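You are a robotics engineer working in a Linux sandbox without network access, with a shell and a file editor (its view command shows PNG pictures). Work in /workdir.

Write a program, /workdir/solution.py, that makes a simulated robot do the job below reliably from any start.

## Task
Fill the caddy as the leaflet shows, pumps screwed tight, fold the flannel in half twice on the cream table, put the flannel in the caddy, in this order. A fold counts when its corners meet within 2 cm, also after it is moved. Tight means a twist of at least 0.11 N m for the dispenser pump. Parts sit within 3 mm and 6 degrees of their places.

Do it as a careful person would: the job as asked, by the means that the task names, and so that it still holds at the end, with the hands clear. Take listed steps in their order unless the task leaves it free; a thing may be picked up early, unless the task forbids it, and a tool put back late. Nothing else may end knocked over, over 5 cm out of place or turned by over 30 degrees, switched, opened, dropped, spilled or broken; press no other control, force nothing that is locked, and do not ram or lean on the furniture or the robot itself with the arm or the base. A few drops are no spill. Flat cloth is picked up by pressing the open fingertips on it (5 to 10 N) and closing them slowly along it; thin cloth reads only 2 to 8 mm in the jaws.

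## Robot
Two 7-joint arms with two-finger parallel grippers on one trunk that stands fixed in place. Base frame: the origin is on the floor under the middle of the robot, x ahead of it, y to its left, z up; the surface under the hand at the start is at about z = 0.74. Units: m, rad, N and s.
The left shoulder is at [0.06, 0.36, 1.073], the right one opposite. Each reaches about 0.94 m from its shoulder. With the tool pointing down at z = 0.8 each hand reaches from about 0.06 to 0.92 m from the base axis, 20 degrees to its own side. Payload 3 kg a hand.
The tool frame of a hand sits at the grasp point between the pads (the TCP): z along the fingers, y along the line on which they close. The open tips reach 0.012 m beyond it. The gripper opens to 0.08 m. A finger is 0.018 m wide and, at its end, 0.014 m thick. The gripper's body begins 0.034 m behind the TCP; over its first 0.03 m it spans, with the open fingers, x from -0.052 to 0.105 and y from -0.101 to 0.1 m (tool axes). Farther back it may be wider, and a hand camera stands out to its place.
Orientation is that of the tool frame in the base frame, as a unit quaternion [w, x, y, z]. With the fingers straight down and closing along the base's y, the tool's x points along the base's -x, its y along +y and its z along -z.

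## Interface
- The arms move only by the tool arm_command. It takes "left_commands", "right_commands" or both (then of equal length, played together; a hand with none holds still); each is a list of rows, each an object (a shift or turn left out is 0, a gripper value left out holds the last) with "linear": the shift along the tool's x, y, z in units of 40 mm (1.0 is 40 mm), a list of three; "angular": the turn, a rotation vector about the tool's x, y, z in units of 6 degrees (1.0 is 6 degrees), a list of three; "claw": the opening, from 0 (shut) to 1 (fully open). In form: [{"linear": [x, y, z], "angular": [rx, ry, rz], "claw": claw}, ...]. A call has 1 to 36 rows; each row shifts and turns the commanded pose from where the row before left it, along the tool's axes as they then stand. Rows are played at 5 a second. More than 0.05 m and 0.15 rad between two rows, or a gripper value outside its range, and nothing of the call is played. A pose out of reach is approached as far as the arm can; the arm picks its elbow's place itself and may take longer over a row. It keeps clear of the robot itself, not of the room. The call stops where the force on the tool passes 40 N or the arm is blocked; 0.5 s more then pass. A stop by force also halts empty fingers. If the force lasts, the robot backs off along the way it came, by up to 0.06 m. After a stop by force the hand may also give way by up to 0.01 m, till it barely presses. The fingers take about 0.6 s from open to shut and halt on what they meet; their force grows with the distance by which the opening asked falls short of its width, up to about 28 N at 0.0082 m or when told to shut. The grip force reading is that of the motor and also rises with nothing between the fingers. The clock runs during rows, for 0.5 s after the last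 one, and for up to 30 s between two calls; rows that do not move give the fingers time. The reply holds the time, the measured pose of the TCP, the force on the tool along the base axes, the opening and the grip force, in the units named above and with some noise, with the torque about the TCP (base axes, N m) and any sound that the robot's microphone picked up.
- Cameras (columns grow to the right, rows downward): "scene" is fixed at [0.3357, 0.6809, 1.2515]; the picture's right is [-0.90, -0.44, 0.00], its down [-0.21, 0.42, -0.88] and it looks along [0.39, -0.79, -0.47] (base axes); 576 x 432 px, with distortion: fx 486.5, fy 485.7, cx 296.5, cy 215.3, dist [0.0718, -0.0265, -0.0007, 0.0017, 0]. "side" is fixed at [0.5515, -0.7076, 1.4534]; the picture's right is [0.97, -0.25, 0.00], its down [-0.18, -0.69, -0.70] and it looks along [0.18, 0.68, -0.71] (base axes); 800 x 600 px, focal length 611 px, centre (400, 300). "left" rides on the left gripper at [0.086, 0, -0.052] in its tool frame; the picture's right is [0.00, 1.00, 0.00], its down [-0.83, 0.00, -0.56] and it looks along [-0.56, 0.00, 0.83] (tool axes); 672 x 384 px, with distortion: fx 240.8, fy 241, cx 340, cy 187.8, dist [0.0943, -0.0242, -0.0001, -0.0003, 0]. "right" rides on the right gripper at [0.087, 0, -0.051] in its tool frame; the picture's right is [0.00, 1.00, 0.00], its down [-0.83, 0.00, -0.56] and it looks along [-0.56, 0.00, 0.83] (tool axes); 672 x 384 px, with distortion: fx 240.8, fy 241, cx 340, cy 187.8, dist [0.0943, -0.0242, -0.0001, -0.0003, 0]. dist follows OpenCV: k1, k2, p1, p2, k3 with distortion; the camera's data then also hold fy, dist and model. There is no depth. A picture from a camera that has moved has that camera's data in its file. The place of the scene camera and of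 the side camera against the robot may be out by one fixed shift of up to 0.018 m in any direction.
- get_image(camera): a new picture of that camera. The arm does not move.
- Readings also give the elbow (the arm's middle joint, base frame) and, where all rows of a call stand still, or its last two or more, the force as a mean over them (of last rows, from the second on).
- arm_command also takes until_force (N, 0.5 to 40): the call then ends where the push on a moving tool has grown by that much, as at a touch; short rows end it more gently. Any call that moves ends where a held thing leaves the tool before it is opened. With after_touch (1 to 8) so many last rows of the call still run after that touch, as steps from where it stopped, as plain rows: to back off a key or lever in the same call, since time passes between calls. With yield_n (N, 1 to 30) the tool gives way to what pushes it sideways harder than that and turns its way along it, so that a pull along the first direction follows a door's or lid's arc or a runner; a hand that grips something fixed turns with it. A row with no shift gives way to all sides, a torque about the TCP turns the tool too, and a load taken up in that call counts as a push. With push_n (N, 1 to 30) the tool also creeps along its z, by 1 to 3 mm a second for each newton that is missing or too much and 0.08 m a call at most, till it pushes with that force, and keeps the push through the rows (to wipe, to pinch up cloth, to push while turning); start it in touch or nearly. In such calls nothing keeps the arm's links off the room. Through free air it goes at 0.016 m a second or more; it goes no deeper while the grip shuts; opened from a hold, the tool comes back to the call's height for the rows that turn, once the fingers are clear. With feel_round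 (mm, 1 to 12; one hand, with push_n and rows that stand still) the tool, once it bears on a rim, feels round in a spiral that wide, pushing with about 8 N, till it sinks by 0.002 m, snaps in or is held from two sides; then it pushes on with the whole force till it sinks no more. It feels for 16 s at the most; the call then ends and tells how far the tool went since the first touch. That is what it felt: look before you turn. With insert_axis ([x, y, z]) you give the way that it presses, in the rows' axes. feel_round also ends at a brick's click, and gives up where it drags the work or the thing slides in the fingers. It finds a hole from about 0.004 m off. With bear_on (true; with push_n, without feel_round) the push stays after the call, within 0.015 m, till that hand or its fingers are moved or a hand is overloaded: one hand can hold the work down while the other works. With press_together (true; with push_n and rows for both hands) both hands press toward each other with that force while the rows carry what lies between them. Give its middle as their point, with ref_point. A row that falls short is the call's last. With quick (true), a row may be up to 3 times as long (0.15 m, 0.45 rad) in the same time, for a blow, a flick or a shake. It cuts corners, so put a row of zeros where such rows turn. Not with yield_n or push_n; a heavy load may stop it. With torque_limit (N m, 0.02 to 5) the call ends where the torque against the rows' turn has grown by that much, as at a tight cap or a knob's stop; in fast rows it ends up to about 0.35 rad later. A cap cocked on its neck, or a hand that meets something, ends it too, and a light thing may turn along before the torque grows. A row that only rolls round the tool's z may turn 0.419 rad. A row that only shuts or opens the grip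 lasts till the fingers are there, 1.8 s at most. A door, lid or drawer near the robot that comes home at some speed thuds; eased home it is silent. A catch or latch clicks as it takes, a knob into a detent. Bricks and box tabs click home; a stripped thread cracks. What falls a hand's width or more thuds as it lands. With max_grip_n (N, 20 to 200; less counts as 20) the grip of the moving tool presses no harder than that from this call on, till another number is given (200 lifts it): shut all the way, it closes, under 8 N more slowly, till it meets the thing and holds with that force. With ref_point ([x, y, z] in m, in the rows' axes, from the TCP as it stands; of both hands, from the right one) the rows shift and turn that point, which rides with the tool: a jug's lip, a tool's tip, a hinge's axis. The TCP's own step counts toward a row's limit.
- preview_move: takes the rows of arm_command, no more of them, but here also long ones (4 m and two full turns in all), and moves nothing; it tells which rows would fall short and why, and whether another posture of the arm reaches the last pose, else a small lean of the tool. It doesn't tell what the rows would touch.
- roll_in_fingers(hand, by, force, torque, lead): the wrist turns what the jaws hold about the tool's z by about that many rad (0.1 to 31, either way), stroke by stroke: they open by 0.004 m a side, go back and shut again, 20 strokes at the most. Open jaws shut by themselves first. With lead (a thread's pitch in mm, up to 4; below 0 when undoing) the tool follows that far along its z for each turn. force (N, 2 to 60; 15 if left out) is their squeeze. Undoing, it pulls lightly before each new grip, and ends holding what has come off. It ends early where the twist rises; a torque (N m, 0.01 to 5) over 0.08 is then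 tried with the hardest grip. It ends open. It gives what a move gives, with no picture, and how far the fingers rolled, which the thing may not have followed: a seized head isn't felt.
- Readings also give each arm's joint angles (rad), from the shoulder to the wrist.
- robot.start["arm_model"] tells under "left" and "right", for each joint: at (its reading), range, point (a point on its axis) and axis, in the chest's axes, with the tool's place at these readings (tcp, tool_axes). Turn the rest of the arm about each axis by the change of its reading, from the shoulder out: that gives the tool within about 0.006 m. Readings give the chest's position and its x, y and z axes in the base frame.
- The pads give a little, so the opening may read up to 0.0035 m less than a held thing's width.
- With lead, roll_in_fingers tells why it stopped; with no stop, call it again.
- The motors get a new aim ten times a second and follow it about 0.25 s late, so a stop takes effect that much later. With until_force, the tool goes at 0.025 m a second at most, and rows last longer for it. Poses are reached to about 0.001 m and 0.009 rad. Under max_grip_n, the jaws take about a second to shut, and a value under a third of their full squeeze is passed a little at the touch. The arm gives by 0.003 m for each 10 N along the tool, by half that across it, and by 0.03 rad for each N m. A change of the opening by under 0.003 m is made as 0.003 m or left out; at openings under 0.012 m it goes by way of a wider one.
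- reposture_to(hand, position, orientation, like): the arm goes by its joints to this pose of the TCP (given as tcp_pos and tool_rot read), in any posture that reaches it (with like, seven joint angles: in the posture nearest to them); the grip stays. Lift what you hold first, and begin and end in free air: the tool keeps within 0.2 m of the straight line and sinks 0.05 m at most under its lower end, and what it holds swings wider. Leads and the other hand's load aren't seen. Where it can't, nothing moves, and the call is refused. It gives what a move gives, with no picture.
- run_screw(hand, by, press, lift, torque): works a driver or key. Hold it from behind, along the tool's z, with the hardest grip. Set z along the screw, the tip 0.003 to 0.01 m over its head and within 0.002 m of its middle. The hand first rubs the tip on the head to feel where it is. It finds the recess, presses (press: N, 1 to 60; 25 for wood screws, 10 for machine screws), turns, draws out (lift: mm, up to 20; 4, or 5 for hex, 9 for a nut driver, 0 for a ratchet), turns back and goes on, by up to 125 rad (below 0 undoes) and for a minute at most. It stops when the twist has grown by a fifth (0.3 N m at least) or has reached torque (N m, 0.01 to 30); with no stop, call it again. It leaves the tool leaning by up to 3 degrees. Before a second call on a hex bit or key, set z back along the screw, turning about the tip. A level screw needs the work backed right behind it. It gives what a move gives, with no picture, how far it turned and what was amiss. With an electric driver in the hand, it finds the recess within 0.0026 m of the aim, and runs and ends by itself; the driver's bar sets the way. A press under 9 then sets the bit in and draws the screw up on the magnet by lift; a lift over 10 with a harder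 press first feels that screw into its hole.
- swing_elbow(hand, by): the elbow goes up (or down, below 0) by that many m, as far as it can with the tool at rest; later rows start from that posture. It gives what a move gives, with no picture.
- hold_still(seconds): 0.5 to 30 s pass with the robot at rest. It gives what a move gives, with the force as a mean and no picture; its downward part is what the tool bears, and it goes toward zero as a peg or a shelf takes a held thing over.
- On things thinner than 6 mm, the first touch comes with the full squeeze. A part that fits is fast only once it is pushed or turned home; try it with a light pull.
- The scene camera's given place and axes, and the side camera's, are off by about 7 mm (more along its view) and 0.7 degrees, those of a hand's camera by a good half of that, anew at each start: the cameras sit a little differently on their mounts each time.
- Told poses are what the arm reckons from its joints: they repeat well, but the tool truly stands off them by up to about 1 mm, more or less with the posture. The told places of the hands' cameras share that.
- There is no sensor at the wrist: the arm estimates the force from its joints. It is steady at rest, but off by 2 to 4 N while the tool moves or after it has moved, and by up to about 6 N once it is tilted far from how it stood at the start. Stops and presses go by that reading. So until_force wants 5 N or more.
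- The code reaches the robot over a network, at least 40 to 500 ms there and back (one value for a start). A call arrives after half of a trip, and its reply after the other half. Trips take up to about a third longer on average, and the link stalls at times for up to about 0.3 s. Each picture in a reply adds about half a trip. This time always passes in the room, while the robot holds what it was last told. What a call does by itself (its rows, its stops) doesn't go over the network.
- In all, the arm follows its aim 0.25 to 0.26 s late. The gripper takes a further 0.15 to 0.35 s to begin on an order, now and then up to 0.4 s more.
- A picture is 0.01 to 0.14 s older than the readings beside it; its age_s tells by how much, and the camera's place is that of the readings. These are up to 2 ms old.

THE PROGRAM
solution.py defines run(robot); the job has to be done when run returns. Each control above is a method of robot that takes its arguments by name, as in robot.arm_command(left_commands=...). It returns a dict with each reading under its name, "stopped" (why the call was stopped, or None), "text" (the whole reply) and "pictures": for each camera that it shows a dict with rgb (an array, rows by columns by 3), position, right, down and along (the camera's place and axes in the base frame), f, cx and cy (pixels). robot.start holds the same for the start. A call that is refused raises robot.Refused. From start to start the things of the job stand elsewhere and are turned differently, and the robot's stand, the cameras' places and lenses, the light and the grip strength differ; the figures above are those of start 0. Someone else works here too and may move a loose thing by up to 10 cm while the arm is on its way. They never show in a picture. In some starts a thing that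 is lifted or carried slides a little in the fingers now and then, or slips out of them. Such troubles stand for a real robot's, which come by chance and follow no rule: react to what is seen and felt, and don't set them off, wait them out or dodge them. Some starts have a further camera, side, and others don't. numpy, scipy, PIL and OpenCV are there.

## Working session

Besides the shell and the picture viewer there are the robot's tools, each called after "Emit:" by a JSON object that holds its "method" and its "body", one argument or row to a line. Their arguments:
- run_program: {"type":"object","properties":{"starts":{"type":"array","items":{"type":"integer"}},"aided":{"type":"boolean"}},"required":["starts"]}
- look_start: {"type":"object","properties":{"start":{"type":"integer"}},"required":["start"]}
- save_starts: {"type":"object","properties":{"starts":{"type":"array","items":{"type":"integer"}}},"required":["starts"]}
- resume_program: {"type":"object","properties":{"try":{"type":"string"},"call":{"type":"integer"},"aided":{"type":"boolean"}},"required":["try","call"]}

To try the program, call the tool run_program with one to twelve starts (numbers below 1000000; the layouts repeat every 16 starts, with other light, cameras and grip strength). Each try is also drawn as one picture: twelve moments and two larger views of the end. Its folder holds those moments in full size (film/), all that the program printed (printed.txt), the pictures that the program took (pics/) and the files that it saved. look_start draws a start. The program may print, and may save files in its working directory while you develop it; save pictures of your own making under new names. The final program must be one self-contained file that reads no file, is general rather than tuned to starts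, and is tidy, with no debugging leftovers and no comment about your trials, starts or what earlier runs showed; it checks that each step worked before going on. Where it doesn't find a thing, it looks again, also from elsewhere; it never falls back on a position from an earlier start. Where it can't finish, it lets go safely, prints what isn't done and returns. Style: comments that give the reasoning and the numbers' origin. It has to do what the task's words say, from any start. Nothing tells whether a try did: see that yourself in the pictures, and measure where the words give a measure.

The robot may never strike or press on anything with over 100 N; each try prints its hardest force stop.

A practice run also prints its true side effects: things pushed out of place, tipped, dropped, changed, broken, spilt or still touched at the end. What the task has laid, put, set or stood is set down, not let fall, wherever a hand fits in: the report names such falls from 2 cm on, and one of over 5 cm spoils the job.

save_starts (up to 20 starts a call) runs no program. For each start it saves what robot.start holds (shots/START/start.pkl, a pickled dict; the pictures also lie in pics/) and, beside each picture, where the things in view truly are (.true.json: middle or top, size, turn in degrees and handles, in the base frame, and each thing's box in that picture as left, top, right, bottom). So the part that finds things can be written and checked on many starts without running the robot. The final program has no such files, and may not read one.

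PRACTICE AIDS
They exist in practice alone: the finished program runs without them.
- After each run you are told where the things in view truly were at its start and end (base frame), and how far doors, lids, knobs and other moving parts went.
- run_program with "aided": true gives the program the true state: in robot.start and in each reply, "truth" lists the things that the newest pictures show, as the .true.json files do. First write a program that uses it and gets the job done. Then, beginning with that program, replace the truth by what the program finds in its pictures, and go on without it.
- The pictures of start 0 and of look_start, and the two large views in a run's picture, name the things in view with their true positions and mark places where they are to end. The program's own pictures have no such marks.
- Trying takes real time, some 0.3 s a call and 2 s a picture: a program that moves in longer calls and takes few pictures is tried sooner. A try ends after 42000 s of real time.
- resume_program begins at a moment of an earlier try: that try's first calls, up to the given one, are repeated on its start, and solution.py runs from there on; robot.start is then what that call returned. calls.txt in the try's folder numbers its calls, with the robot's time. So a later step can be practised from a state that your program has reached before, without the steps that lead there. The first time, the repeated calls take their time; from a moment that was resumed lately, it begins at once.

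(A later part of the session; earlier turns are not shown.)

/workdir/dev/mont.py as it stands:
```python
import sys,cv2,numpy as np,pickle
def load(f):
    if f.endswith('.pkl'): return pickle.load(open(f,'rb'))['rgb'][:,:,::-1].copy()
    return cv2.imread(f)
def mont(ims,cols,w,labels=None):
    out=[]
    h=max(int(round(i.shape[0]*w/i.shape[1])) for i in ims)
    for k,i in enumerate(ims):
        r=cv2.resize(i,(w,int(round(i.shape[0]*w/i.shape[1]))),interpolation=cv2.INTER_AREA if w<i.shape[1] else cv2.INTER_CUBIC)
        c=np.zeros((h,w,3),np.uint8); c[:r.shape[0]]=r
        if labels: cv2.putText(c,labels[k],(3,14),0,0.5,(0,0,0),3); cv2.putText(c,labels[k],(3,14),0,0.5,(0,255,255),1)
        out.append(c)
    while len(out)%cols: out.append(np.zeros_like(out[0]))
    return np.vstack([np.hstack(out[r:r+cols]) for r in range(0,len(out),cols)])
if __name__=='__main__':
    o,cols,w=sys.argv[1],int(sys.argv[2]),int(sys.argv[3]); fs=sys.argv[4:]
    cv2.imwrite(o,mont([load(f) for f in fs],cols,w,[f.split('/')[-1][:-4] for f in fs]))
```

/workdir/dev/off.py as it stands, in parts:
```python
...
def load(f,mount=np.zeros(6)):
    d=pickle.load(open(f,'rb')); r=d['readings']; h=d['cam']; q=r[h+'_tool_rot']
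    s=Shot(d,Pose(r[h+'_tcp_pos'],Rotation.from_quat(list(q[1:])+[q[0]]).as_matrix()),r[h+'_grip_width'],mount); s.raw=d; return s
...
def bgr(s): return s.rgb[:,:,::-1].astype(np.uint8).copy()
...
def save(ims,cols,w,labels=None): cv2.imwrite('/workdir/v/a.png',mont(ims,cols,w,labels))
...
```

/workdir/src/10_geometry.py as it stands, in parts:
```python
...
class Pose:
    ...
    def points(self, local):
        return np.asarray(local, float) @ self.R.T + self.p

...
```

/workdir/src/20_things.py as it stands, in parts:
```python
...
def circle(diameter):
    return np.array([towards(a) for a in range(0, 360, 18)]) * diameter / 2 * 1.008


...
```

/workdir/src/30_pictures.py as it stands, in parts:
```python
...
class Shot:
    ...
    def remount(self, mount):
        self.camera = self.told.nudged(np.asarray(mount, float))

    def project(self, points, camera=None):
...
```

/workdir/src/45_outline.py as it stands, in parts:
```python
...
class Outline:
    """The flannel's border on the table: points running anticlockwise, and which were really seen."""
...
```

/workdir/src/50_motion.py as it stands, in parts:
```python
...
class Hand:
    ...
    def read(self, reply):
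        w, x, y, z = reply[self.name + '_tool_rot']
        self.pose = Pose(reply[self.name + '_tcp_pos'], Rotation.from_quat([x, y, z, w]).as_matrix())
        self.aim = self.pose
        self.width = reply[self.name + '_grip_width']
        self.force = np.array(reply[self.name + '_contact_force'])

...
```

```bash
cd /workdir && grep -n -A22 "def pinch" dev/e7.py | head -50; grep -n -A16 "def pinch" dev/lib0.py dev/e6.py | cut -c1-220 | head -60; grep -H -i "pinch\|grasp" runs/00[4567]_start*/log.txt | cut -c1-170 | head -70
```

```text
14:def pinch(S,A,spots,V,under=0.0015,tag=None):
15-    """spots: hand -> (hem point, inward heading, side)"""
16-    op=V['op']; routes={}; paths={}; n=max(4,round(op/0.007))
17-    for h,(p,a,side) in spots.items():
18-        u=towards(a); c=p+u*(V['outer']+op/2)
19-        z0=TABLE+TIP+under if not V['lean'] else TABLE+TIP*math.cos(math.radians(V['lean']))+(op/2+0.004)*math.sin(math.radians(V['lean']))-0.001
20-        d=jaw(c,z0,a,side,V['lean']); routes[h]=[d.raised_to(0.83),d.raised_to(z0+0.015)]
21-        e=jaw(c+u*V['anchor']*(op/2-0.003),TABLE+TIP+under,a,side,V['lean'])
22-        paths[h]=(d,e)
23-    A.move({h:r[:1] for h,r in routes.items()},opening=op,settle=1)
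24-    if tag:
25-        for h in spots: look(S,h,tag+'h'+h.name[0])
26-    A.move({h:r[1:] for h,r in routes.items()},settle=1)
27-    A.move({h:[p[0]] for h,p in paths.items()},speed=0.04,settle=1,pressing=True); f=[h.force[2] for h in spots]
28-    ok=A.play({h:[d.between(e,min(1,k/n)) for k in range(1,n+3)] for h,(d,e) in paths.items()},[op*max(0,1-k/n) for k in range(1,n+3)],pressing=True)
29-    if not ok: A.grip(list(spots),0)
30-    f2=[h.force[2] for h in spots]; w=[h.width for h in spots]
31-    A.move({h:[h.aim.shifted([0,0,0.03])] for h in spots},speed=0.08)
32-    log('pinch',V,'F',f,f2,'w',w,[h.width for h in spots]); 
33-    if tag:
34-        for h in spots: look(S,h,tag+'p'+h.name[0])
35-    return all(h.width>0.002 for h in spots)
36-def release(S,A,inward,op,anchor):
dev/lib0.py:105:    def pinch(s,h,xy,R,opening=0.04,push=7,z=TABLE):
dev/lib0.py-106-        ax=R[:,2]
dev/lib0.py-107-        p=np.array([xy[0],xy[1],z+0.012])
dev/lib0.py-108-        s.go(h,(p-ax*0.08,R),(p-ax*0.015,R),claw=opening/0.08)
dev/lib0.py-109-        s.go(h,(p+ax*0.01,R),v=0.02,until_force=6); s.show(h,'touch')
dev/lib0.py-110-        n=8
dev/lib0.py-111-        rows=[{'claw':opening/0.08}]*2+[{'claw':opening/0.08*(1-k/n)} for k in range(1,n+1)]+[{'claw':0}]*2
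dev/lib0.py-112-        s.take(s.r.arm_command(**{h+'_commands':rows},push_n=push)); s.show(h,'pinched')
dev/lib0.py-113-    def close(s,hands,opening,n=4):
dev/lib0.py-114-        rows=[{'claw':opening/0.08*(1-k/n)} for k in range(1,n+1)]
dev/lib0.py-115-        return s.take(s.r.arm_command(**{h+'_commands':rows for h in hands}))
dev/lib0.py-116-    def opento(s,hands,opening,n=2):
dev/lib0.py-117-        rows=[{'claw':opening/0.08*(k/n)} for k in range(1,n+1)]
dev/lib0.py-118-        return s.take(s.r.arm_command(**{h+'_commands':rows for h in hands}))
dev/lib0.py-119-def P(xy,z): return np.array([xy[0],xy[1],z])
dev/lib0.py-120-def unit(v): v=np.array(v,float); return v/np.linalg.norm(v)
dev/lib0.py-121-def az(v): return math.degrees(math.atan2(v[1],v[0]))
--
dev/e6.py:33:def pinch1(b,h,g,yaw,op=0.04,dz=0,toward=None):
dev/e6.py-34-    p,R=fit(h,P(g,0.753),yaw,toward); z=zt(R)+dz
dev/e6.py-35-    b.go(h,fit(h,P(g,0.82),yaw,toward),(P(g,z+0.012),R),(P(g,z),R),claw=op/0.08,still=1); b.show(h,'down'); b.close([h],op,3); b.show(h,'pinch')
dev/e6.py-36-def bring(b,m):
dev/e6.py-37-    h='left'
dev/e6.py-38-    if m[0]=='A':
dev/e6.py-39-        pinch1(b,h,(0.846,0.300),-10,toward=-5)
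dev/e6.py-40-        if m=='A1': b.go(h,fit(h,[0.84,0.27,0.80],-20),fit(h,[0.80,0.12,0.80],-60),fit(h,[0.70,0.0,0.77],-90),fit(h,[0.68,-0.02,0.758],-90),v=0.15)
dev/e6.py-41-        if m=='A2': b.go(h,fit(h,[0.82,0.28,0.87],-20),fit(h,[0.73,0.15,0.88],-70),fit(h,[0.67,0.02,0.78],-90),fit(h,[0.66,0.0,0.758],-90),v=0.15)
dev/e6.py-42-        if m=='A3': b.go(h,fit(h,[0.86,0.26,0.77],-30),fit(h,[0.84,0.12,0.77],-70),fit(h,[0.76,0.0,0.765],-100),fit(h,[0.72,-0.03,0.758],-105),v=0.15)
dev/e6.py-43-    if m=='D1':
dev/e6.py-44-        pinch1(b,h,(0.706,0.373),-50)
dev/e6.py-45-        b.go(h,([0.66,0.39,0.765],down(-30)),([0.60,0.32,0.765],down(30)),([0.60,0.2,0.765],down(80)),([0.63,0.0,0.758],down(100)),v=0.15)
dev/e6.py-46-    if m=='M1':
dev/e6.py-47-        pinch1(b,h,(0.755,0.225),0,0.06,0.004)
dev/e6.py-48-        b.go(h,([0.73,0.17,0.765],down(-25)),([0.65,0.0,0.762],down(-70)),v=0.12)
dev/e6.py-49-    if m=='S1':
runs/007_start0/log.txt:pinch t=57.7 left p=[0.8469, 0.3002, 0.7561] q=[0.037, 0.088, 0.995, 0.003] F=[-0.1, -1.0, 2.6] M=[0.09, 0.11, 0.11] w=0.0042 g=28.2 j=[0.033, 1.2
runs/007_start0/log.txt:pinch2 t=118.3 left p=[0.6953, 0.1633, 0.7593] q=[0.003, 0.039, 0.999, -0.001] F=[0.0, -6.1, 14.9] M=[-0.13, -0.06, -0.03] w=0.008 g=7.2 j=[0.232,
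runs/007_start0/log.txt:pinch3 t=143.3 right p=[0.6566, 0.0274, 0.7652] q=[0.0, -0.252, 0.968, 0.001] F=[-0.6, -0.1, 8.0] M=[-0.07, -0.07, -0.06] w=0.0088 g=28.1 j=[0.424
runs/007_start1/log.txt:pinch t=78.7 left p=[0.8469, 0.3002, 0.7561] q=[0.037, 0.088, 0.995, 0.002] F=[0.3, 0.9, 3.5] M=[0.0, -0.14, 0.04] w=0.0062 g=13.0 j=[0.044, 1.204
runs/007_start1/log.txt:pinch2 t=153.8 left p=[0.789, 0.1368, 0.7571] q=[0.001, 0.194, 0.981, 0.0] F=[1.1, 2.1, 8.0] M=[-0.34, -0.06, 0.03] w=0.0053 g=8.0 j=[-0.204, 1.37
runs/007_start1/log.txt:pinch3 t=176.1 right p=[0.7202, 0.0692, 0.7613] q=[0.001, 0.073, 0.997, 0.001] F=[0.1, -0.2, 9.1] M=[-0.11, 0.04, 0.0] w=0.0108 g=27.7 j=[0.689, 1
runs/007_start11/log.txt:pinch t=57.1 left p=[0.8458, 0.3001, 0.7568] q=[0.037, 0.088, 0.995, 0.003] F=[1.2, -2.1, 4.3] M=[0.46, -0.01, 0.0] w=0.0 g=24.0 j=[0.072, 1.197,
runs/007_start11/log.txt:pinch2 t=116.2 left p=[0.8427, 0.3372, 0.7558] q=[0.0, -0.093, 0.996, -0.002] F=[-0.9, -1.9, 3.5] M=[0.15, -0.08, 0.14] w=0.0044 g=3.6 j=[0.07, 1
runs/007_start11/log.txt:pinch3 t=133.7 right p=[0.7075, 0.1061, 0.8976] q=[0.003, 0.974, -0.228, -0.004] F=[0.8, 0.4, 0.3] M=[-0.14, 0.04, 0.02] w=0.0 g=23.8 j=[0.398, 1
runs/007_start13/log.txt:pinch t=60.3 left p=[0.7066, 0.3734, 0.7564] q=[0.001, 0.425, 0.905, 0.002] F=[-1.9, 0.2, 4.9] M=[0.06, -0.2, 0.14] w=0.0064 g=7.9 j=[-0.166, 0.7
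runs/007_start13/log.txt:pinch2 t=127.5 left p=[0.7133, -0.0361, 0.7638] q=[0.004, 0.336, 0.942, -0.005] F=[-6.8, -5.2, 31.3] M=[-0.07, 0.11, 0.21] w=0.0232 g=22.0 j=[0.4
runs/007_start13/log.txt:pinch3 t=146.4 right p=[0.6652, -0.0547, 0.7706] q=[0.004, -0.078, 0.997, -0.001] F=[-1.7, 0.6, 9.7] M=[-0.04, -0.17, -0.02] w=0.025 g=23.2 j=[0.
runs/007_start14/log.txt:pinch t=59.8 left p=[0.7572, 0.2249, 0.7667] q=[0.004, 0.002, 1.0, 0.002] F=[-1.2, 1.3, 13.7] M=[0.06, 0.05, -0.07] w=0.0106 g=30.3 j=[0.113, 0.9
runs/007_start14/log.txt:pinch2 t=119.3 left p=[0.6926, 0.1086, 0.7542] q=[0.001, -0.661, 0.751, 0.001] F=[-1.4, -1.1, 0.8] M=[0.22, -0.05, 0.03] w=0.0 g=25.9 j=[0.534, 0
runs/007_start14/log.txt:pinch3 t=140.0 right p=[0.7572, 0.0304, 0.7681] q=[0.001, 0.777, 0.63, 0.004] F=[-0.3, -0.3, 7.3] M=[-0.1, -0.02, -0.03] w=0.0175 g=28.6 j=[0.836
runs/007_start15/log.txt:pinch2 t=115.6 left p=[0.8071, 0.0823, 0.803] q=[-0.014, 0.404, 0.914, -0.032] F=[0.3, -0.1, 1.7] M=[0.01, 0.01, 0.07] w=0.0172 g=0.0 j=[0.162, 1
runs/007_start15/log.txt:pinch3 t=135.8 right p=[0.7219, 0.0878, 0.7614] q=[0.0, -0.314, 0.949, 0.002] F=[-0.1, -0.7, 10.4] M=[-0.06, -0.02, -0.19] w=0.0132 g=20.9 j=[0.4
runs/007_start3/log.txt:pinch t=58.3 left p=[0.8468, 0.2999, 0.7559] q=[0.033, 0.089, 0.996, 0.002] F=[-0.6, 0.1, 4.4] M=[0.09, -0.1, 0.11] w=0.0045 g=20.3 j=[0.068, 1.21
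runs/007_start3/log.txt:pinch2 t=107.6 left p=[0.8217, 0.1276, 0.7562] q=[-0.001, 0.217, 0.976, -0.003] F=[0.0, 1.9, 4.8] M=[0.02, 0.01, 0.19] w=0.0013 g=2.4 j=[0.136, 1.
runs/007_start3/log.txt:pinch3 t=122.9 right p=[0.7443, 0.0694, 0.8632] q=[0.003, -0.571, 0.821, 0.0] F=[-2.1, 0.8, 1.1] M=[-0.15, -0.26, -0.07] w=0.0 g=16.1 j=[0.454, 1.
runs/007_start4/log.txt:pinch t=63.5 left p=[0.7049, 0.3719, 0.7556] q=[0.001, 0.423, 0.906, -0.001] F=[-0.3, -2.2, 3.4] M=[0.0, -0.23, 0.12] w=0.0066 g=6.6 j=[-0.201, 0.
runs/007_start4/log.txt:pinch2 t=125.6 left p=[0.6794, 0.2726, 0.7592] q=[0.0, -0.178, 0.984, -0.002] F=[0.6, -0.7, 6.6] M=[-0.2, 0.16, -0.05] w=0.0102 g=19.3 j=[0.728, 0
runs/007_start4/log.txt:pinch3 t=144.6 right p=[0.675, 0.1111, 0.7584] q=[-0.006, 0.756, -0.654, 0.0] F=[-0.6, -0.5, 8.7] M=[-0.06, -0.04, -0.01] w=0.0107 g=19.7 j=[0.44,
runs/007_start5/log.txt:pinch t=66.5 left p=[0.7567, 0.2263, 0.767] q=[0.006, -0.003, 1.0, 0.001] F=[0.0, 2.7, 18.5] M=[0.19, -0.07, -0.01] w=0.013 g=34.3 j=[0.206, 0.911
runs/007_start5/log.txt:pinch2 t=120.4 left p=[0.8065, 0.0978, 0.7564] q=[0.003, 0.264, 0.965, -0.001] F=[0.1, -2.0, 5.5] M=[0.01, -0.02, -0.14] w=0.0045 g=37.4 j=[-0.051
runs/007_start5/log.txt:pinch3 t=142.0 right p=[0.7087, -0.0203, 0.7684] q=[-0.001, -0.263, 0.965, 0.003] F=[-0.3, 2.2, 5.6] M=[0.02, 0.23, 0.23] w=0.0115 g=36.8 j=[0.305
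runs/007_start6/log.txt:pinch2 t=105.9 left p=[0.6585, 0.3275, 0.7551] q=[0.0, -0.357, 0.934, 0.001] F=[0.2, 0.7, 0.3] M=[-0.03, 0.09, 0.33] w=0.0 g=21.9 j=[-0.449, 0.771
runs/007_start6/log.txt:pinch3 t=122.8 right p=[0.6492, 0.1363, 0.8617] q=[-0.001, 0.407, 0.914, 0.002] F=[-0.3, -0.9, -1.7] M=[0.0, -0.11, -0.08] w=0.0 g=22.4 j=[0.691, 
runs/007_start8/log.txt:pinch t=64.5 left p=[0.8468, 0.3002, 0.7564] q=[0.036, 0.086, 0.996, 0.002] F=[0.1, 0.3, 2.4] M=[0.11, 0.2, 0.03] w=0.004 g=34.2 j=[0.072, 1.206, 
runs/007_start8/log.txt:pinch2 t=129.4 left p=[0.707, 0.1971, 0.7597] q=[0.002, 0.11, 0.994, -0.005] F=[0.2, -3.3, 15.5] M=[-0.17, 0.33, -0.04] w=0.0049 g=6.7 j=[0.494, 0
runs/007_start8/log.txt:pinch3 t=151.9 right p=[0.6216, 0.1176, 0.8455] q=[-0.001, 0.807, 0.591, -0.001] F=[-1.1, -0.7, -1.8] M=[0.19, -0.12, -0.03] w=0.0 g=25.9 j=[1.466
runs/007_start9/log.txt:pinch t=71.0 left p=[0.8466, 0.3004, 0.7563] q=[0.034, 0.09, 0.995, 0.002] F=[0.0, 1.5, 3.2] M=[-0.25, -0.4, -0.09] w=0.0054 g=5.4 j=[0.04, 1.208,
runs/007_start9/log.txt:pinch2 t=132.8 left p=[0.7939, 0.2173, 0.7567] q=[-0.003, 0.078, 0.997, -0.002] F=[-1.1, 1.5, 5.6] M=[-0.26, -0.39, -0.02] w=0.0112 g=0.7 j=[0.204
runs/007_start9/log.txt:pinch3 t=153.7 right p=[0.7409, 0.0725, 0.8207] q=[0.002, -0.519, 0.855, -0.003] F=[0.3, -0.5, 0.1] M=[0.03, 0.16, 0.07] w=0.0 g=18.3 j=[0.593, 1.
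```

```bash
cd /workdir && sed -n '36,48p' runs/009_start4/rows.txt | cut -c1-330; python3 - <<'E'
exec(open('dev/off.py').read())
ims=[];lab=[]
for f in ['009_start53/shot_bpl','009_start53/shot_bpr','009_start32/shot_bpl','009_start32/shot_bpr','008_start8/shot_bpl','008_start8/shot_bpr','009_start4/shot_a0pl','009_start4/shot_a0pr']:
    s=load('runs/'+f+'.pkl'); ims.append(cv2.resize(bgr(s)[130:330,236:436],None,fx=2.2,fy=2.2,interpolation=cv2.INTER_CUBIC)); lab.append(f)
save(ims,4,440,lab)
E
```

```text
#52 t=107.0 arm_ l2 p=[0.6391, 0.2446, 0.8399] F=[0.2, 0.6, -0.7] w=0.0494 g=0.1 j=[0.496, 0.496, -0.298, 2.061, 0.243, 0.618, -1.482] r2 p=[0.6519, 0.0127, 0.84] F=[-0.4, 0.1, -0.5] w=0.0506 g=0.1 j=[0.45, 0.75, 0.133, 1.58, -0.129, 0.82, -0.99] 
#55 t=108.5 arm_ l3 p=[0.6508, 0.2422, 0.7655] F=[0.3, 0.1, -0.5] w=0.0494 g=0.1 j=[0.445, 0.668, -0.222, 2.039, 0.297, 0.377, -1.511] r3 p=[0.6624, 0.0199, 0.7656] F=[-0.7, 0.8, -0.3] w=0.0506 g=0.2 j=[0.492, 0.901, 0.087, 1.541, -0.19, 0.634, -0.925] 
#56 t=110.2 arm_ l3 p=[0.6515, 0.2421, 0.7576] F=[-1.4, -0.4, 9.0] w=0.0498 g=0.1 j=[0.435, 0.689, -0.211, 2.025, 0.298, 0.372, -1.515] r3 p=[0.6634, 0.0208, 0.7572] F=[-0.2, 2.1, 6.2] w=0.0493 g=0.1 j=[0.49, 0.922, 0.089, 1.527, -0.19, 0.625, -0.927] 
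#57 t=118.3 arm_ l7 p=[0.6506, 0.2427, 0.7559] F=[-0.6, -0.2, 4.1] w=0.0 g=6.7 j=[0.433, 0.689, -0.208, 2.032, 0.3, 0.356, -1.517] r7 p=[0.6628, 0.0204, 0.756] F=[-1.3, -0.1, 3.1] w=0.0 g=9.7 j=[0.492, 0.922, 0.087, 1.534, -0.194, 0.614, -0.925] 
#58 t=119.3 arm_ l2 p=[0.6506, 0.2427, 0.7559] F=[-0.6, -0.3, 4.2] w=0.0 g=7.1 j=[0.433, 0.689, -0.208, 2.032, 0.3, 0.356, -1.517] r2 p=[0.6628, 0.0204, 0.756] F=[-1.1, -0.1, 3.1] w=0.0 g=9.9 j=[0.492, 0.922, 0.087, 1.534, -0.194, 0.614, -0.925] 
#59 t=120.3 arm_ l2 p=[0.6495, 0.2424, 0.7788] F=[1.0, 0.9, -0.9] w=0.0 g=6.6 j=[0.469, 0.635, -0.246, 2.054, 0.309, 0.394, -1.52] r2 p=[0.6619, 0.0199, 0.7789] F=[0.0, 0.1, -0.6] w=0.0 g=9.5 j=[0.487, 0.869, 0.094, 1.56, -0.19, 0.641, -0.929] 
#60 t=121.0 arm_ l1 p=[0.6503, 0.242, 0.7729] F=[0.0, 1.5, -0.7] w=0.0 g=6.8 j=[0.463, 0.651, -0.239, 2.047, 0.311, 0.386, -1.522] r1 p=[0.6631, 0.0203, 0.7732] F=[0.2, 1.1, 0.9] w=0.0 g=9.8 j=[0.487, 0.885, 0.093, 1.55, -0.192, 0.635, -0.929] 
#61 t=122.8 arm_ l6 p=[0.6298, 0.2412, 0.7737] F=[0.5, 0.2, -0.5] w=0.0459 g=0.0 j=[0.476, 0.611, -0.236, 2.124, 0.311, 0.346, -1.517] r6 p=[0.6426, 0.0185, 0.7738] F=[-0.7, 0.5, 0.5] w=0.0458 g=0.1 j=[0.52, 0.833, 0.066, 1.646, -0.168, 0.586, -0.922] 
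#62 t=123.8 arm_ l2 p=[0.6299, 0.2414, 0.84] F=[1.2, 0.1, -0.1] w=0.0459 g=0.0 j=[0.524, 0.456, -0.3, 2.164, 0.232, 0.463, -1.461] r2 p=[0.6418, 0.0183, 0.8397] F=[-0.2, 0.8, -1.6] w=0.0458 g=0.0 j=[0.504, 0.7, 0.087, 1.686, -0.159, 0.681, -0.932] 
#63 t=124.8 arm_ l2 p=[0.6429, 0.2443, 0.8401] F=[0.1, -0.2, -0.6] w=0.0499 g=0.0 j=[0.483, 0.504, -0.288, 2.04, 0.232, 0.635, -1.484] r2 p=[0.6563, 0.0165, 0.8404] F=[-0.9, 1.1, -0.1] w=0.0498 g=0.1 j=[0.464, 0.766, 0.12, 1.545, -0.11, 0.84, -0.997] 
#66 t=126.3 arm_ l3 p=[0.6558, 0.2399, 0.766] F=[1.6, 0.3, -0.9] w=0.0499 g=0.0 j=[0.463, 0.679, -0.237, 2.019, 0.319, 0.384, -1.503] r3 p=[0.6722, 0.0199, 0.7654] F=[-1.1, -0.3, -0.1] w=0.0498 g=0.1 j=[0.494, 0.922, 0.08, 1.499, -0.178, 0.649, -0.977] 
#67 t=127.4 arm_ l3 p=[0.6548, 0.2405, 0.7577] F=[0.9, 0.8, 7.9] w=0.0498 g=0.0 j=[0.454, 0.698, -0.229, 2.014, 0.325, 0.375, -1.499] r3 p=[0.6724, 0.0194, 0.7574] F=[-0.6, -1.6, 7.2] w=0.0498 g=0.0 j=[0.485, 0.941, 0.087, 1.491, -0.173, 0.641, -0.986] 
#68 t=135.5 arm_ l7 p=[0.6543, 0.2404, 0.756] F=[-0.2, 0.9, 4.1] w=0.0 g=5.1 j=[0.461, 0.702, -0.234, 2.014, 0.319, 0.37, -1.492] r7 p=[0.6721, 0.0196, 0.7562] F=[-0.8, 1.1, 2.9] w=0.0 g=5.4 j=[0.485, 0.941, 0.087, 1.494, -0.175, 0.632, -0.984] 
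```

View /workdir/v/a.png

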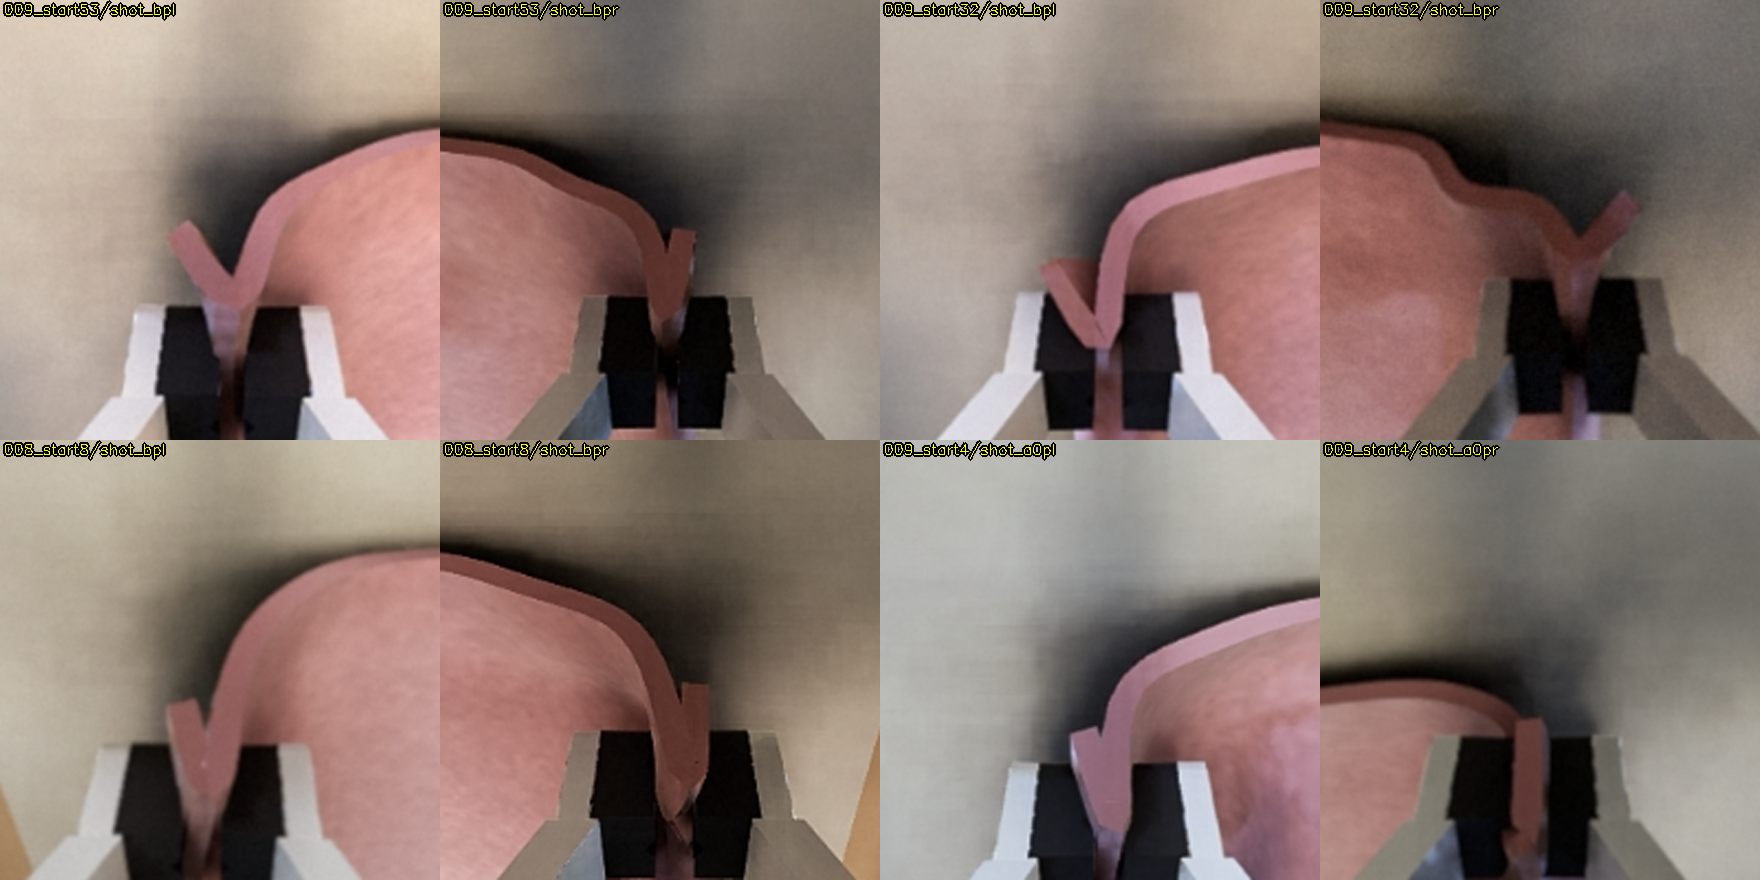

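```bash
cd /workdir && for s in 0 4 5 20 21 32 36 48 52 53; do echo == $s; grep -E '^#(29|30|45|46) ' runs/009_start$s/rows.txt | sed 's/j=\[[^]]*\]//g' | cut -c1-200; done; echo; grep -B0 -A0 'p=\[0\.[0-9]*, [-0-9.]*, 0\.75[0-9]*\]' runs/008_start8/rows.txt | sed 's/j=\[[^]]*\]//g' | cut -c1-200
```

```text
== 0
#29 t=58.6 arm_ l3 p=[0.6331, 0.2505, 0.7562] F=[-2.7, -0.7, 5.7] w=0.0403 g=0.8  r3 p=[0.6362, 0.0292, 0.7566] F=[0.1, -0.5, 6.0] w=0.0399 g=0.1  
#30 t=63.4 arm_ l6 p=[0.634, 0.2512, 0.7558] F=[1.2, -0.6, 2.5] w=0.0038 g=28.2  r6 p=[0.6354, 0.0287, 0.7557] F=[0.3, 0.4, 2.2] w=0.0044 g=25.0  
#45 t=87.6 arm_ l3 p=[0.6282, 0.2322, 0.7573] F=[-1.4, -0.4, 6.9] w=0.0401 g=0.7  r3 p=[0.6513, 0.0079, 0.7571] F=[-0.8, -0.4, 7.0] w=0.0399 g=0.1  
#46 t=95.0 arm_ l6 p=[0.6282, 0.2319, 0.7566] F=[0.2, -1.0, 3.4] w=0.0063 g=4.3  r6 p=[0.6503, 0.0077, 0.7555] F=[0.7, 0.3, 3.6] w=0.0 g=17.0  
== 4
#29 t=54.5 arm_ l3 p=[0.6345, 0.2447, 0.7556] F=[0.0, 0.8, 5.5] w=0.045 g=0.2  r3 p=[0.6512, 0.0232, 0.7557] F=[-0.7, 0.0, 4.0] w=0.0451 g=0.0  
#30 t=67.8 arm_ l6 p=[0.6349, 0.2452, 0.755] F=[2.5, -0.4, 2.0] w=0.0074 g=2.5  r6 p=[0.6505, 0.0232, 0.7552] F=[-0.6, 0.6, 1.8] w=0.005 g=20.5  
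#45 t=91.2 arm_ l3 p=[0.6389, 0.2417, 0.7574] F=[-0.2, 1.1, 5.7] w=0.0448 g=0.1  r3 p=[0.6517, 0.0155, 0.7572] F=[-0.3, -0.4, 7.3] w=0.0443 g=0.1  
#46 t=99.9 arm_ l6 p=[0.6384, 0.2408, 0.7562] F=[0.4, -0.2, 2.3] w=0.0 g=4.0  r6 p=[0.6514, 0.0162, 0.7562] F=[-0.6, 0.5, 2.6] w=0.0 g=6.1  
== 5
#29 t=58.9 arm_ l3 p=[0.634, 0.2417, 0.7558] F=[-0.7, 1.6, 5.5] w=0.05 g=0.8  r3 p=[0.6581, 0.0212, 0.7558] F=[-1.7, -1.3, 5.8] w=0.0503 g=0.6  
#30 t=61.6 arm_ l7 p=[0.6452, 0.243, 0.7554] F=[-1.0, 0.6, 6.8] w=0.0037 g=24.1  r7 p=[0.6698, 0.0223, 0.7553] F=[-0.9, 0.2, 3.3] w=0.0045 g=36.9  
#45 t=89.0 arm_ l3 p=[0.6424, 0.2339, 0.7576] F=[0.6, 2.1, 8.2] w=0.0498 g=0.1  r3 p=[0.6553, 0.0089, 0.7575] F=[-0.1, -1.1, 8.2] w=0.05 g=0.1  
#46 t=91.9 arm_ l7 p=[0.653, 0.2336, 0.756] F=[-1.3, -0.1, 3.4] w=0.0 g=28.5  r7 p=[0.6659, 0.0101, 0.7558] F=[-0.2, 0.1, 1.0] w=0.0045 g=37.1  
== 20
#29 t=60.4 arm_ l3 p=[0.6387, 0.2415, 0.7555] F=[1.0, 1.4, 7.6] w=0.0499 g=0.0  r3 p=[0.6728, 0.0222, 0.7571] F=[-0.1, 1.3, 5.1] w=0.0499 g=0.0  
#30 t=68.5 arm_ l7 p=[0.638, 0.2418, 0.7553] F=[-0.9, 1.0, 5.7] w=0.0088 g=4.6  r7 p=[0.673, 0.0222, 0.7561] F=[1.4, 1.3, 4.2] w=0.0077 g=5.8  
#45 t=95.5 arm_ l3 p=[0.6436, 0.2245, 0.7572] F=[-1.1, 0.8, 8.5] w=0.0495 g=0.3  r3 p=[0.6774, 0.0016, 0.7592] F=[-1.9, -1.8, 7.7] w=0.0499 g=0.1  
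#46 t=104.2 arm_ l7 p=[0.6437, 0.2246, 0.7559] F=[0.5, 2.4, 6.8] w=0.0 g=18.0  r7 p=[0.6772, 0.0022, 0.7582] F=[0.4, -0.3, 5.0] w=0.0042 g=32.0  
== 21
#29 t=52.1 arm_ l3 p=[0.6351, 0.2458, 0.7558] F=[-0.8, -0.7, 5.6] w=0.0402 g=0.5  r3 p=[0.6443, 0.0242, 0.7556] F=[-1.4, -1.5, 3.0] w=0.0402 g=0.0  
#30 t=60.8 arm_ l6 p=[0.6344, 0.2466, 0.7552] F=[0.1, -0.6, 3.3] w=0.0062 g=3.5  r6 p=[0.6445, 0.0252, 0.7553] F=[-1.4, 0.3, 1.2] w=0.007 g=3.4  
#45 t=86.7 arm_ l3 p=[0.6403, 0.2396, 0.7574] F=[-1.6, 0.4, 7.4] w=0.0402 g=0.1  r3 p=[0.6513, 0.0139, 0.7569] F=[-2.8, -0.7, 4.5] w=0.0402 g=0.0  
#46 t=95.4 arm_ l6 p=[0.6403, 0.2395, 0.7558] F=[-0.2, 0.6, 4.2] w=0.0 g=18.8  r6 p=[0.6506, 0.0141, 0.7555] F=[-1.3, -0.3, 0.9] w=0.0 g=18.2  
== 32
#29 t=62.0 arm_ l3 p=[0.6427, 0.2513, 0.7554] F=[0.4, 0.7, 5.1] w=0.0501 g=0.0  r3 p=[0.6447, 0.0297, 0.7557] F=[-1.2, -1.9, 5.7] w=0.0501 g=0.9  
#30 t=65.7 arm_ l7 p=[0.6539, 0.2514, 0.7565] F=[-1.7, -1.1, 4.8] w=0.0046 g=41.0  r7 p=[0.6561, 0.0302, 0.7558] F=[0.4, 0.7, 3.7] w=0.0048 g=41.0  
#45 t=92.6 arm_ l3 p=[0.6489, 0.2277, 0.7575] F=[-0.6, -1.1, 9.1] w=0.0501 g=0.5  r3 p=[0.6752, 0.0055, 0.7579] F=[0.3, 0.5, 7.4] w=0.0501 g=0.0  
#46 t=95.7 arm_ l7 p=[0.659, 0.2285, 0.7564] F=[0.0, -2.8, 4.2] w=0.0052 g=5.6  r7 p=[0.6863, 0.0079, 0.7571] F=[-1.1, 0.0, 5.3] w=0.0042 g=40.4  
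== 36
#29 t=61.3 arm_ l3 p=[0.6306, 0.2432, 0.7561] F=[1.2, 1.7, 6.4] w=0.04 g=0.2  r3 p=[0.6561, 0.023, 0.756] F=[1.2, -1.3, 5.3] w=0.0399 g=0.1  
#30 t=64.0 arm_ l6 p=[0.6385, 0.2445, 0.7555] F=[-0.6, 0.7, 5.3] w=0.0031 g=32.4  r6 p=[0.6648, 0.0242, 0.7554] F=[-0.5, -0.8, 2.7] w=0.0052 g=32.1  
#45 t=90.5 arm_ l3 p=[0.6418, 0.2179, 0.7577] F=[1.8, -0.4, 9.6] w=0.0396 g=0.1  r3 p=[0.6724, -0.005, 0.7577] F=[1.3, -1.4, 5.9] w=0.0398 g=0.0  
#46 t=93.0 arm_ l6 p=[0.6505, 0.2191, 0.7561] F=[0.9, 1.0, 5.0] w=0.0 g=11.6  r6 p=[0.6809, -0.0029, 0.7564] F=[-1.6, 0.0, 2.2] w=0.0003 g=1.3  
== 48
#29 t=62.6 arm_ l3 p=[0.6241, 0.2402, 0.7561] F=[-0.3, 1.0, 7.3] w=0.0401 g=0.5  r3 p=[0.6634, 0.0212, 0.7556] F=[-0.7, 0.3, 5.7] w=0.0401 g=0.1  
#30 t=68.5 arm_ l6 p=[0.6245, 0.2406, 0.7554] F=[1.3, -0.9, 1.3] w=0.0046 g=26.0  r6 p=[0.6633, 0.0213, 0.7549] F=[1.3, 0.5, 2.3] w=0.0055 g=17.9  
#45 t=95.2 arm_ l3 p=[0.6548, 0.2415, 0.7587] F=[0.2, 1.4, 9.7] w=0.0395 g=0.0  r3 p=[0.6505, 0.0148, 0.7574] F=[1.2, 0.9, 8.2] w=0.0395 g=0.2  
#46 t=99.2 arm_ l6 p=[0.6539, 0.2411, 0.7569] F=[-0.2, 0.8, 4.7] w=0.0 g=20.1  r6 p=[0.6501, 0.0148, 0.7555] F=[1.4, 1.5, 4.3] w=0.0 g=20.5  
== 52
#29 t=54.3 arm_ l3 p=[0.6527, 0.2627, 0.7566] F=[1.5, 0.3, 5.6] w=0.0449 g=0.0  r3 p=[0.6592, 0.0413, 0.7572] F=[0.1, -1.6, 7.2] w=0.0449 g=0.1  
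#30 t=56.7 arm_ l6 p=[0.6618, 0.2631, 0.7558] F=[2.3, -2.6, 1.9] w=0.0032 g=36.3  r6 p=[0.6692, 0.0443, 0.7616] F=[-2.3, 1.3, 11.3] w=0.0055 g=28.0  
#45 t=78.9 arm_ l3 p=[0.6514, 0.2044, 0.7567] F=[-1.2, 0.1, 5.7] w=0.0451 g=0.4  r3 p=[0.7035, -0.0136, 0.7579] F=[-0.5, -1.9, 6.7] w=0.0451 g=0.0  
#46 t=81.3 arm_ l6 p=[0.6608, 0.2066, 0.7553] F=[0.2, -1.4, 4.5] w=0.0 g=33.4  r6 p=[0.7125, -0.0111, 0.7565] F=[0.0, 0.1, 4.4] w=0.0038 g=42.8  
== 53
#29 t=71.3 arm_ l3 p=[0.62, 0.2285, 0.7557] F=[-1.9, -0.5, 7.4] w=0.05 g=0.4  r3 p=[0.5911, 0.0099, 0.7573] F=[1.8, -1.8, 5.0] w=0.0499 g=0.1  
#30 t=73.8 arm_ l7 p=[0.6311, 0.2274, 0.7569] F=[-2.3, -0.8, 6.2] w=0.005 g=12.0  r7 p=[0.602, 0.0088, 0.7557] F=[0.2, 1.7, 4.2] w=0.005 g=18.1  
#45 t=105.2 arm_ l3 p=[0.6255, 0.2359, 0.7573] F=[0.0, -1.6, 9.2] w=0.05 g=0.9  r3 p=[0.6429, 0.0115, 0.7577] F=[1.0, -0.7, 6.3] w=0.05 g=0.0  
#46 t=108.1 arm_ l7 p=[0.6365, 0.2366, 0.7561] F=[-1.9, -3.2, 4.1] w=0.0041 g=42.8  r7 p=[0.6539, 0.0126, 0.7567] F=[0.5, 1.1, 2.9] w=0.0041 g=42.7  

#2 t=4.5 arm_ l3 p=[0.7063, 0.3732, 0.756] F=[0.5, -0.1, 5.3] w=0.0401 g=0.4  left joints allow a turn about the tool's z of: [3.316, -3.491]
#3 t=8.0 arm_ l8 p=[0.7068, 0.373, 0.7565] F=[-0.9, 0.9, 7.2] w=0.005 g=34.1  left joints allow a turn about the tool's z of: [3.316, -3.491]
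--
#5 t=15.1 arm_ l2 p=[0.6657, -0.0002, 0.758] F=[-0.6, 0.8, 5.1] w=0.0044 g=34.1  left joints allow a turn about the tool's z of: [6.283, -0.175]
#6 t=17.8 arm_ l9 p=[0.6657, 0.0006, 0.756] F=[-0.5, 0.7, 2.5] w=0.0715 g=0.1  left joints allow a turn about the tool's z of: [6.283, -0.175]
--
#14 t=30.5 arm_ l3 p=[0.6231, 0.2185, 0.757] F=[-0.3, 1.4, 7.9] w=0.0445 g=0.0  r3 p=[0.6681, 0.0008, 0.7576] F=[-0.4, -1.2, 4.7] w=0.0449 g=0.0  left joints allow a turn about the tool's z of: [3.316
#15 t=35.6 arm_ l8 p=[0.6238, 0.2175, 0.7578] F=[2.7, -1.7, 4.5] w=0.0034 g=16.1  r8 p=[0.6681, 0.0012, 0.7574] F=[-0.5, 1.5, 1.8] w=0.0118 g=0.1  left joints allow a turn about the tool's z of: [3.31
#16 t=41.4 arm_ l1 p=[0.6232, 0.2174, 0.757] F=[1.9, -0.8, 1.2] w=0.0038 g=9.0  r1 p=[0.668, 0.0013, 0.7571] F=[-0.6, 1.4, 1.7] w=0.0068 g=4.0  left joints allow a turn about the tool's z of: [3.316, 
--
#31 t=68.4 arm_ l3 p=[0.6232, 0.2232, 0.7563] F=[0.6, -0.8, 7.8] w=0.045 g=0.0  r3 p=[0.6175, 0.0029, 0.756] F=[0.0, 0.5, 4.7] w=0.0452 g=0.1  left joints allow a turn about the tool's z of: [2.967, -
#32 t=78.0 arm_ l8 p=[0.6234, 0.2231, 0.755] F=[1.5, -0.5, 4.8] w=0.0068 g=8.9  r8 p=[0.6175, 0.0015, 0.7553] F=[0.0, 0.3, 2.2] w=0.0067 g=5.7  left joints allow a turn about the tool's z of: [2.967, 
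--
#51 t=105.7 arm_ l3 p=[0.6474, 0.2265, 0.7588] F=[-5.3, 0.9, 8.8] w=0.0444 g=0.1  left joints allow a turn about the tool's z of: [4.363, -2.618]
#52 t=109.7 arm_ l8 p=[0.6481, 0.2262, 0.7575] F=[0.2, -0.9, 5.7] w=0.0094 g=29.9  left joints allow a turn about the tool's z of: [4.363, -2.618]
```

```bash
cd /workdir && python3 - <<'E'
exec(open('dev/off.py').read())
ims=[];lab=[]
for k in (32,53):
    m=pickle.load(open(f'runs/009_start{k}/mounts.pkl','rb'))
    for t in ['halfl','halfr','nearr','placedr','fold1','cpl']:
        s=load(f'runs/009_start{k}/shot_{t}.pkl'); s.remount(m[s.raw['cam']]); ims.append(bgr(s)); lab.append(f'{k} {t}')
for k in (16,53,0):
    s=load(f'runs/009_start{k}/shot_heap.pkl'); im=bgr(s); o=Outline(s,0.015)
    for u in s.project(np.c_[o.points,0*o.points[:,0]+0.745]): cv2.circle(im,tuple(int(x) for x in u),1,(255,0,0),-1)
    ims.append(im); lab.append(f'{k} heap')
save(ims,3,600,lab)
E
grep -E '^#(6[5-9]|7[01]) ' runs/009_start32/rows.txt runs/009_start53/rows.txt | cut -c1-260
```

```text
runs/009_start32/rows.txt:#66 t=125.0 arm_ l4 p=[0.612, 0.2707, 0.7678] F=[0.3, -0.8, 0.1] w=0.038 g=0.0 j=[0.374, 0.595, -0.216, 2.121, 0.794, 0.515, -0.476] 
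runs/009_start32/rows.txt:#67 t=126.5 arm_ l3 p=[0.6133, 0.2709, 0.7597] F=[-2.4, -1.7, 9.5] w=0.0377 g=0.1 j=[0.372, 0.618, -0.211, 2.11, 0.796, 0.499, -0.475] 
runs/009_start32/rows.txt:#68 t=127.9 arm_ l5 p=[0.6137, 0.2688, 0.7587] F=[1.1, -0.5, 0.7] w=0.0185 g=1.0 j=[0.379, 0.623, -0.213, 2.105, 0.791, 0.499, -0.463] stopped in row 3 (left hand): the force on the tool passed its limit at 40 N (the readings are from
runs/009_start32/rows.txt:#69 t=133.8 arm_ l1 p=[0.6137, 0.2684, 0.7589] F=[0.7, -0.9, 2.6] w=0.0079 g=10.1 j=[0.377, 0.621, -0.211, 2.107, 0.794, 0.497, -0.464] 
runs/009_start32/rows.txt:#70 t=135.0 arm_ l2 p=[0.6137, 0.2691, 0.7838] F=[-0.8, -0.3, 1.1] w=0.0066 g=4.7 j=[0.398, 0.56, -0.241, 2.133, 0.75, 0.529, -0.424] 
runs/009_start53/rows.txt:#66 t=142.7 arm_ l4 p=[0.658, 0.2505, 0.7683] F=[0.7, -2.1, 0.7] w=0.0456 g=0.0 j=[0.473, 0.703, -0.312, 1.937, 0.738, 0.611, -0.389] 
runs/009_start53/rows.txt:#67 t=144.2 arm_ l3 p=[0.6588, 0.2508, 0.7611] F=[-0.4, -3.4, 10.1] w=0.0453 g=0.1 j=[0.468, 0.719, -0.304, 1.934, 0.744, 0.586, -0.401] 
runs/009_start53/rows.txt:#68 t=147.2 arm_ l7 p=[0.6589, 0.2337, 0.7584] F=[0.5, 0.9, 3.2] w=0.0 g=22.9 j=[0.487, 0.73, -0.295, 1.922, 0.744, 0.578, -0.37] 
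runs/009_start53/rows.txt:#69 t=148.6 arm_ l2 p=[0.6589, 0.2337, 0.7584] F=[0.4, 0.9, 3.1] w=0.0 g=22.9 j=[0.487, 0.73, -0.295, 1.922, 0.744, 0.578, -0.37] 
runs/009_start53/rows.txt:#70 t=150.2 arm_ l2 p=[0.6578, 0.2332, 0.7816] F=[0.7, -0.3, -1.6] w=0.0 g=22.9 j=[0.504, 0.675, -0.316, 1.948, 0.712, 0.606, -0.344] 
```

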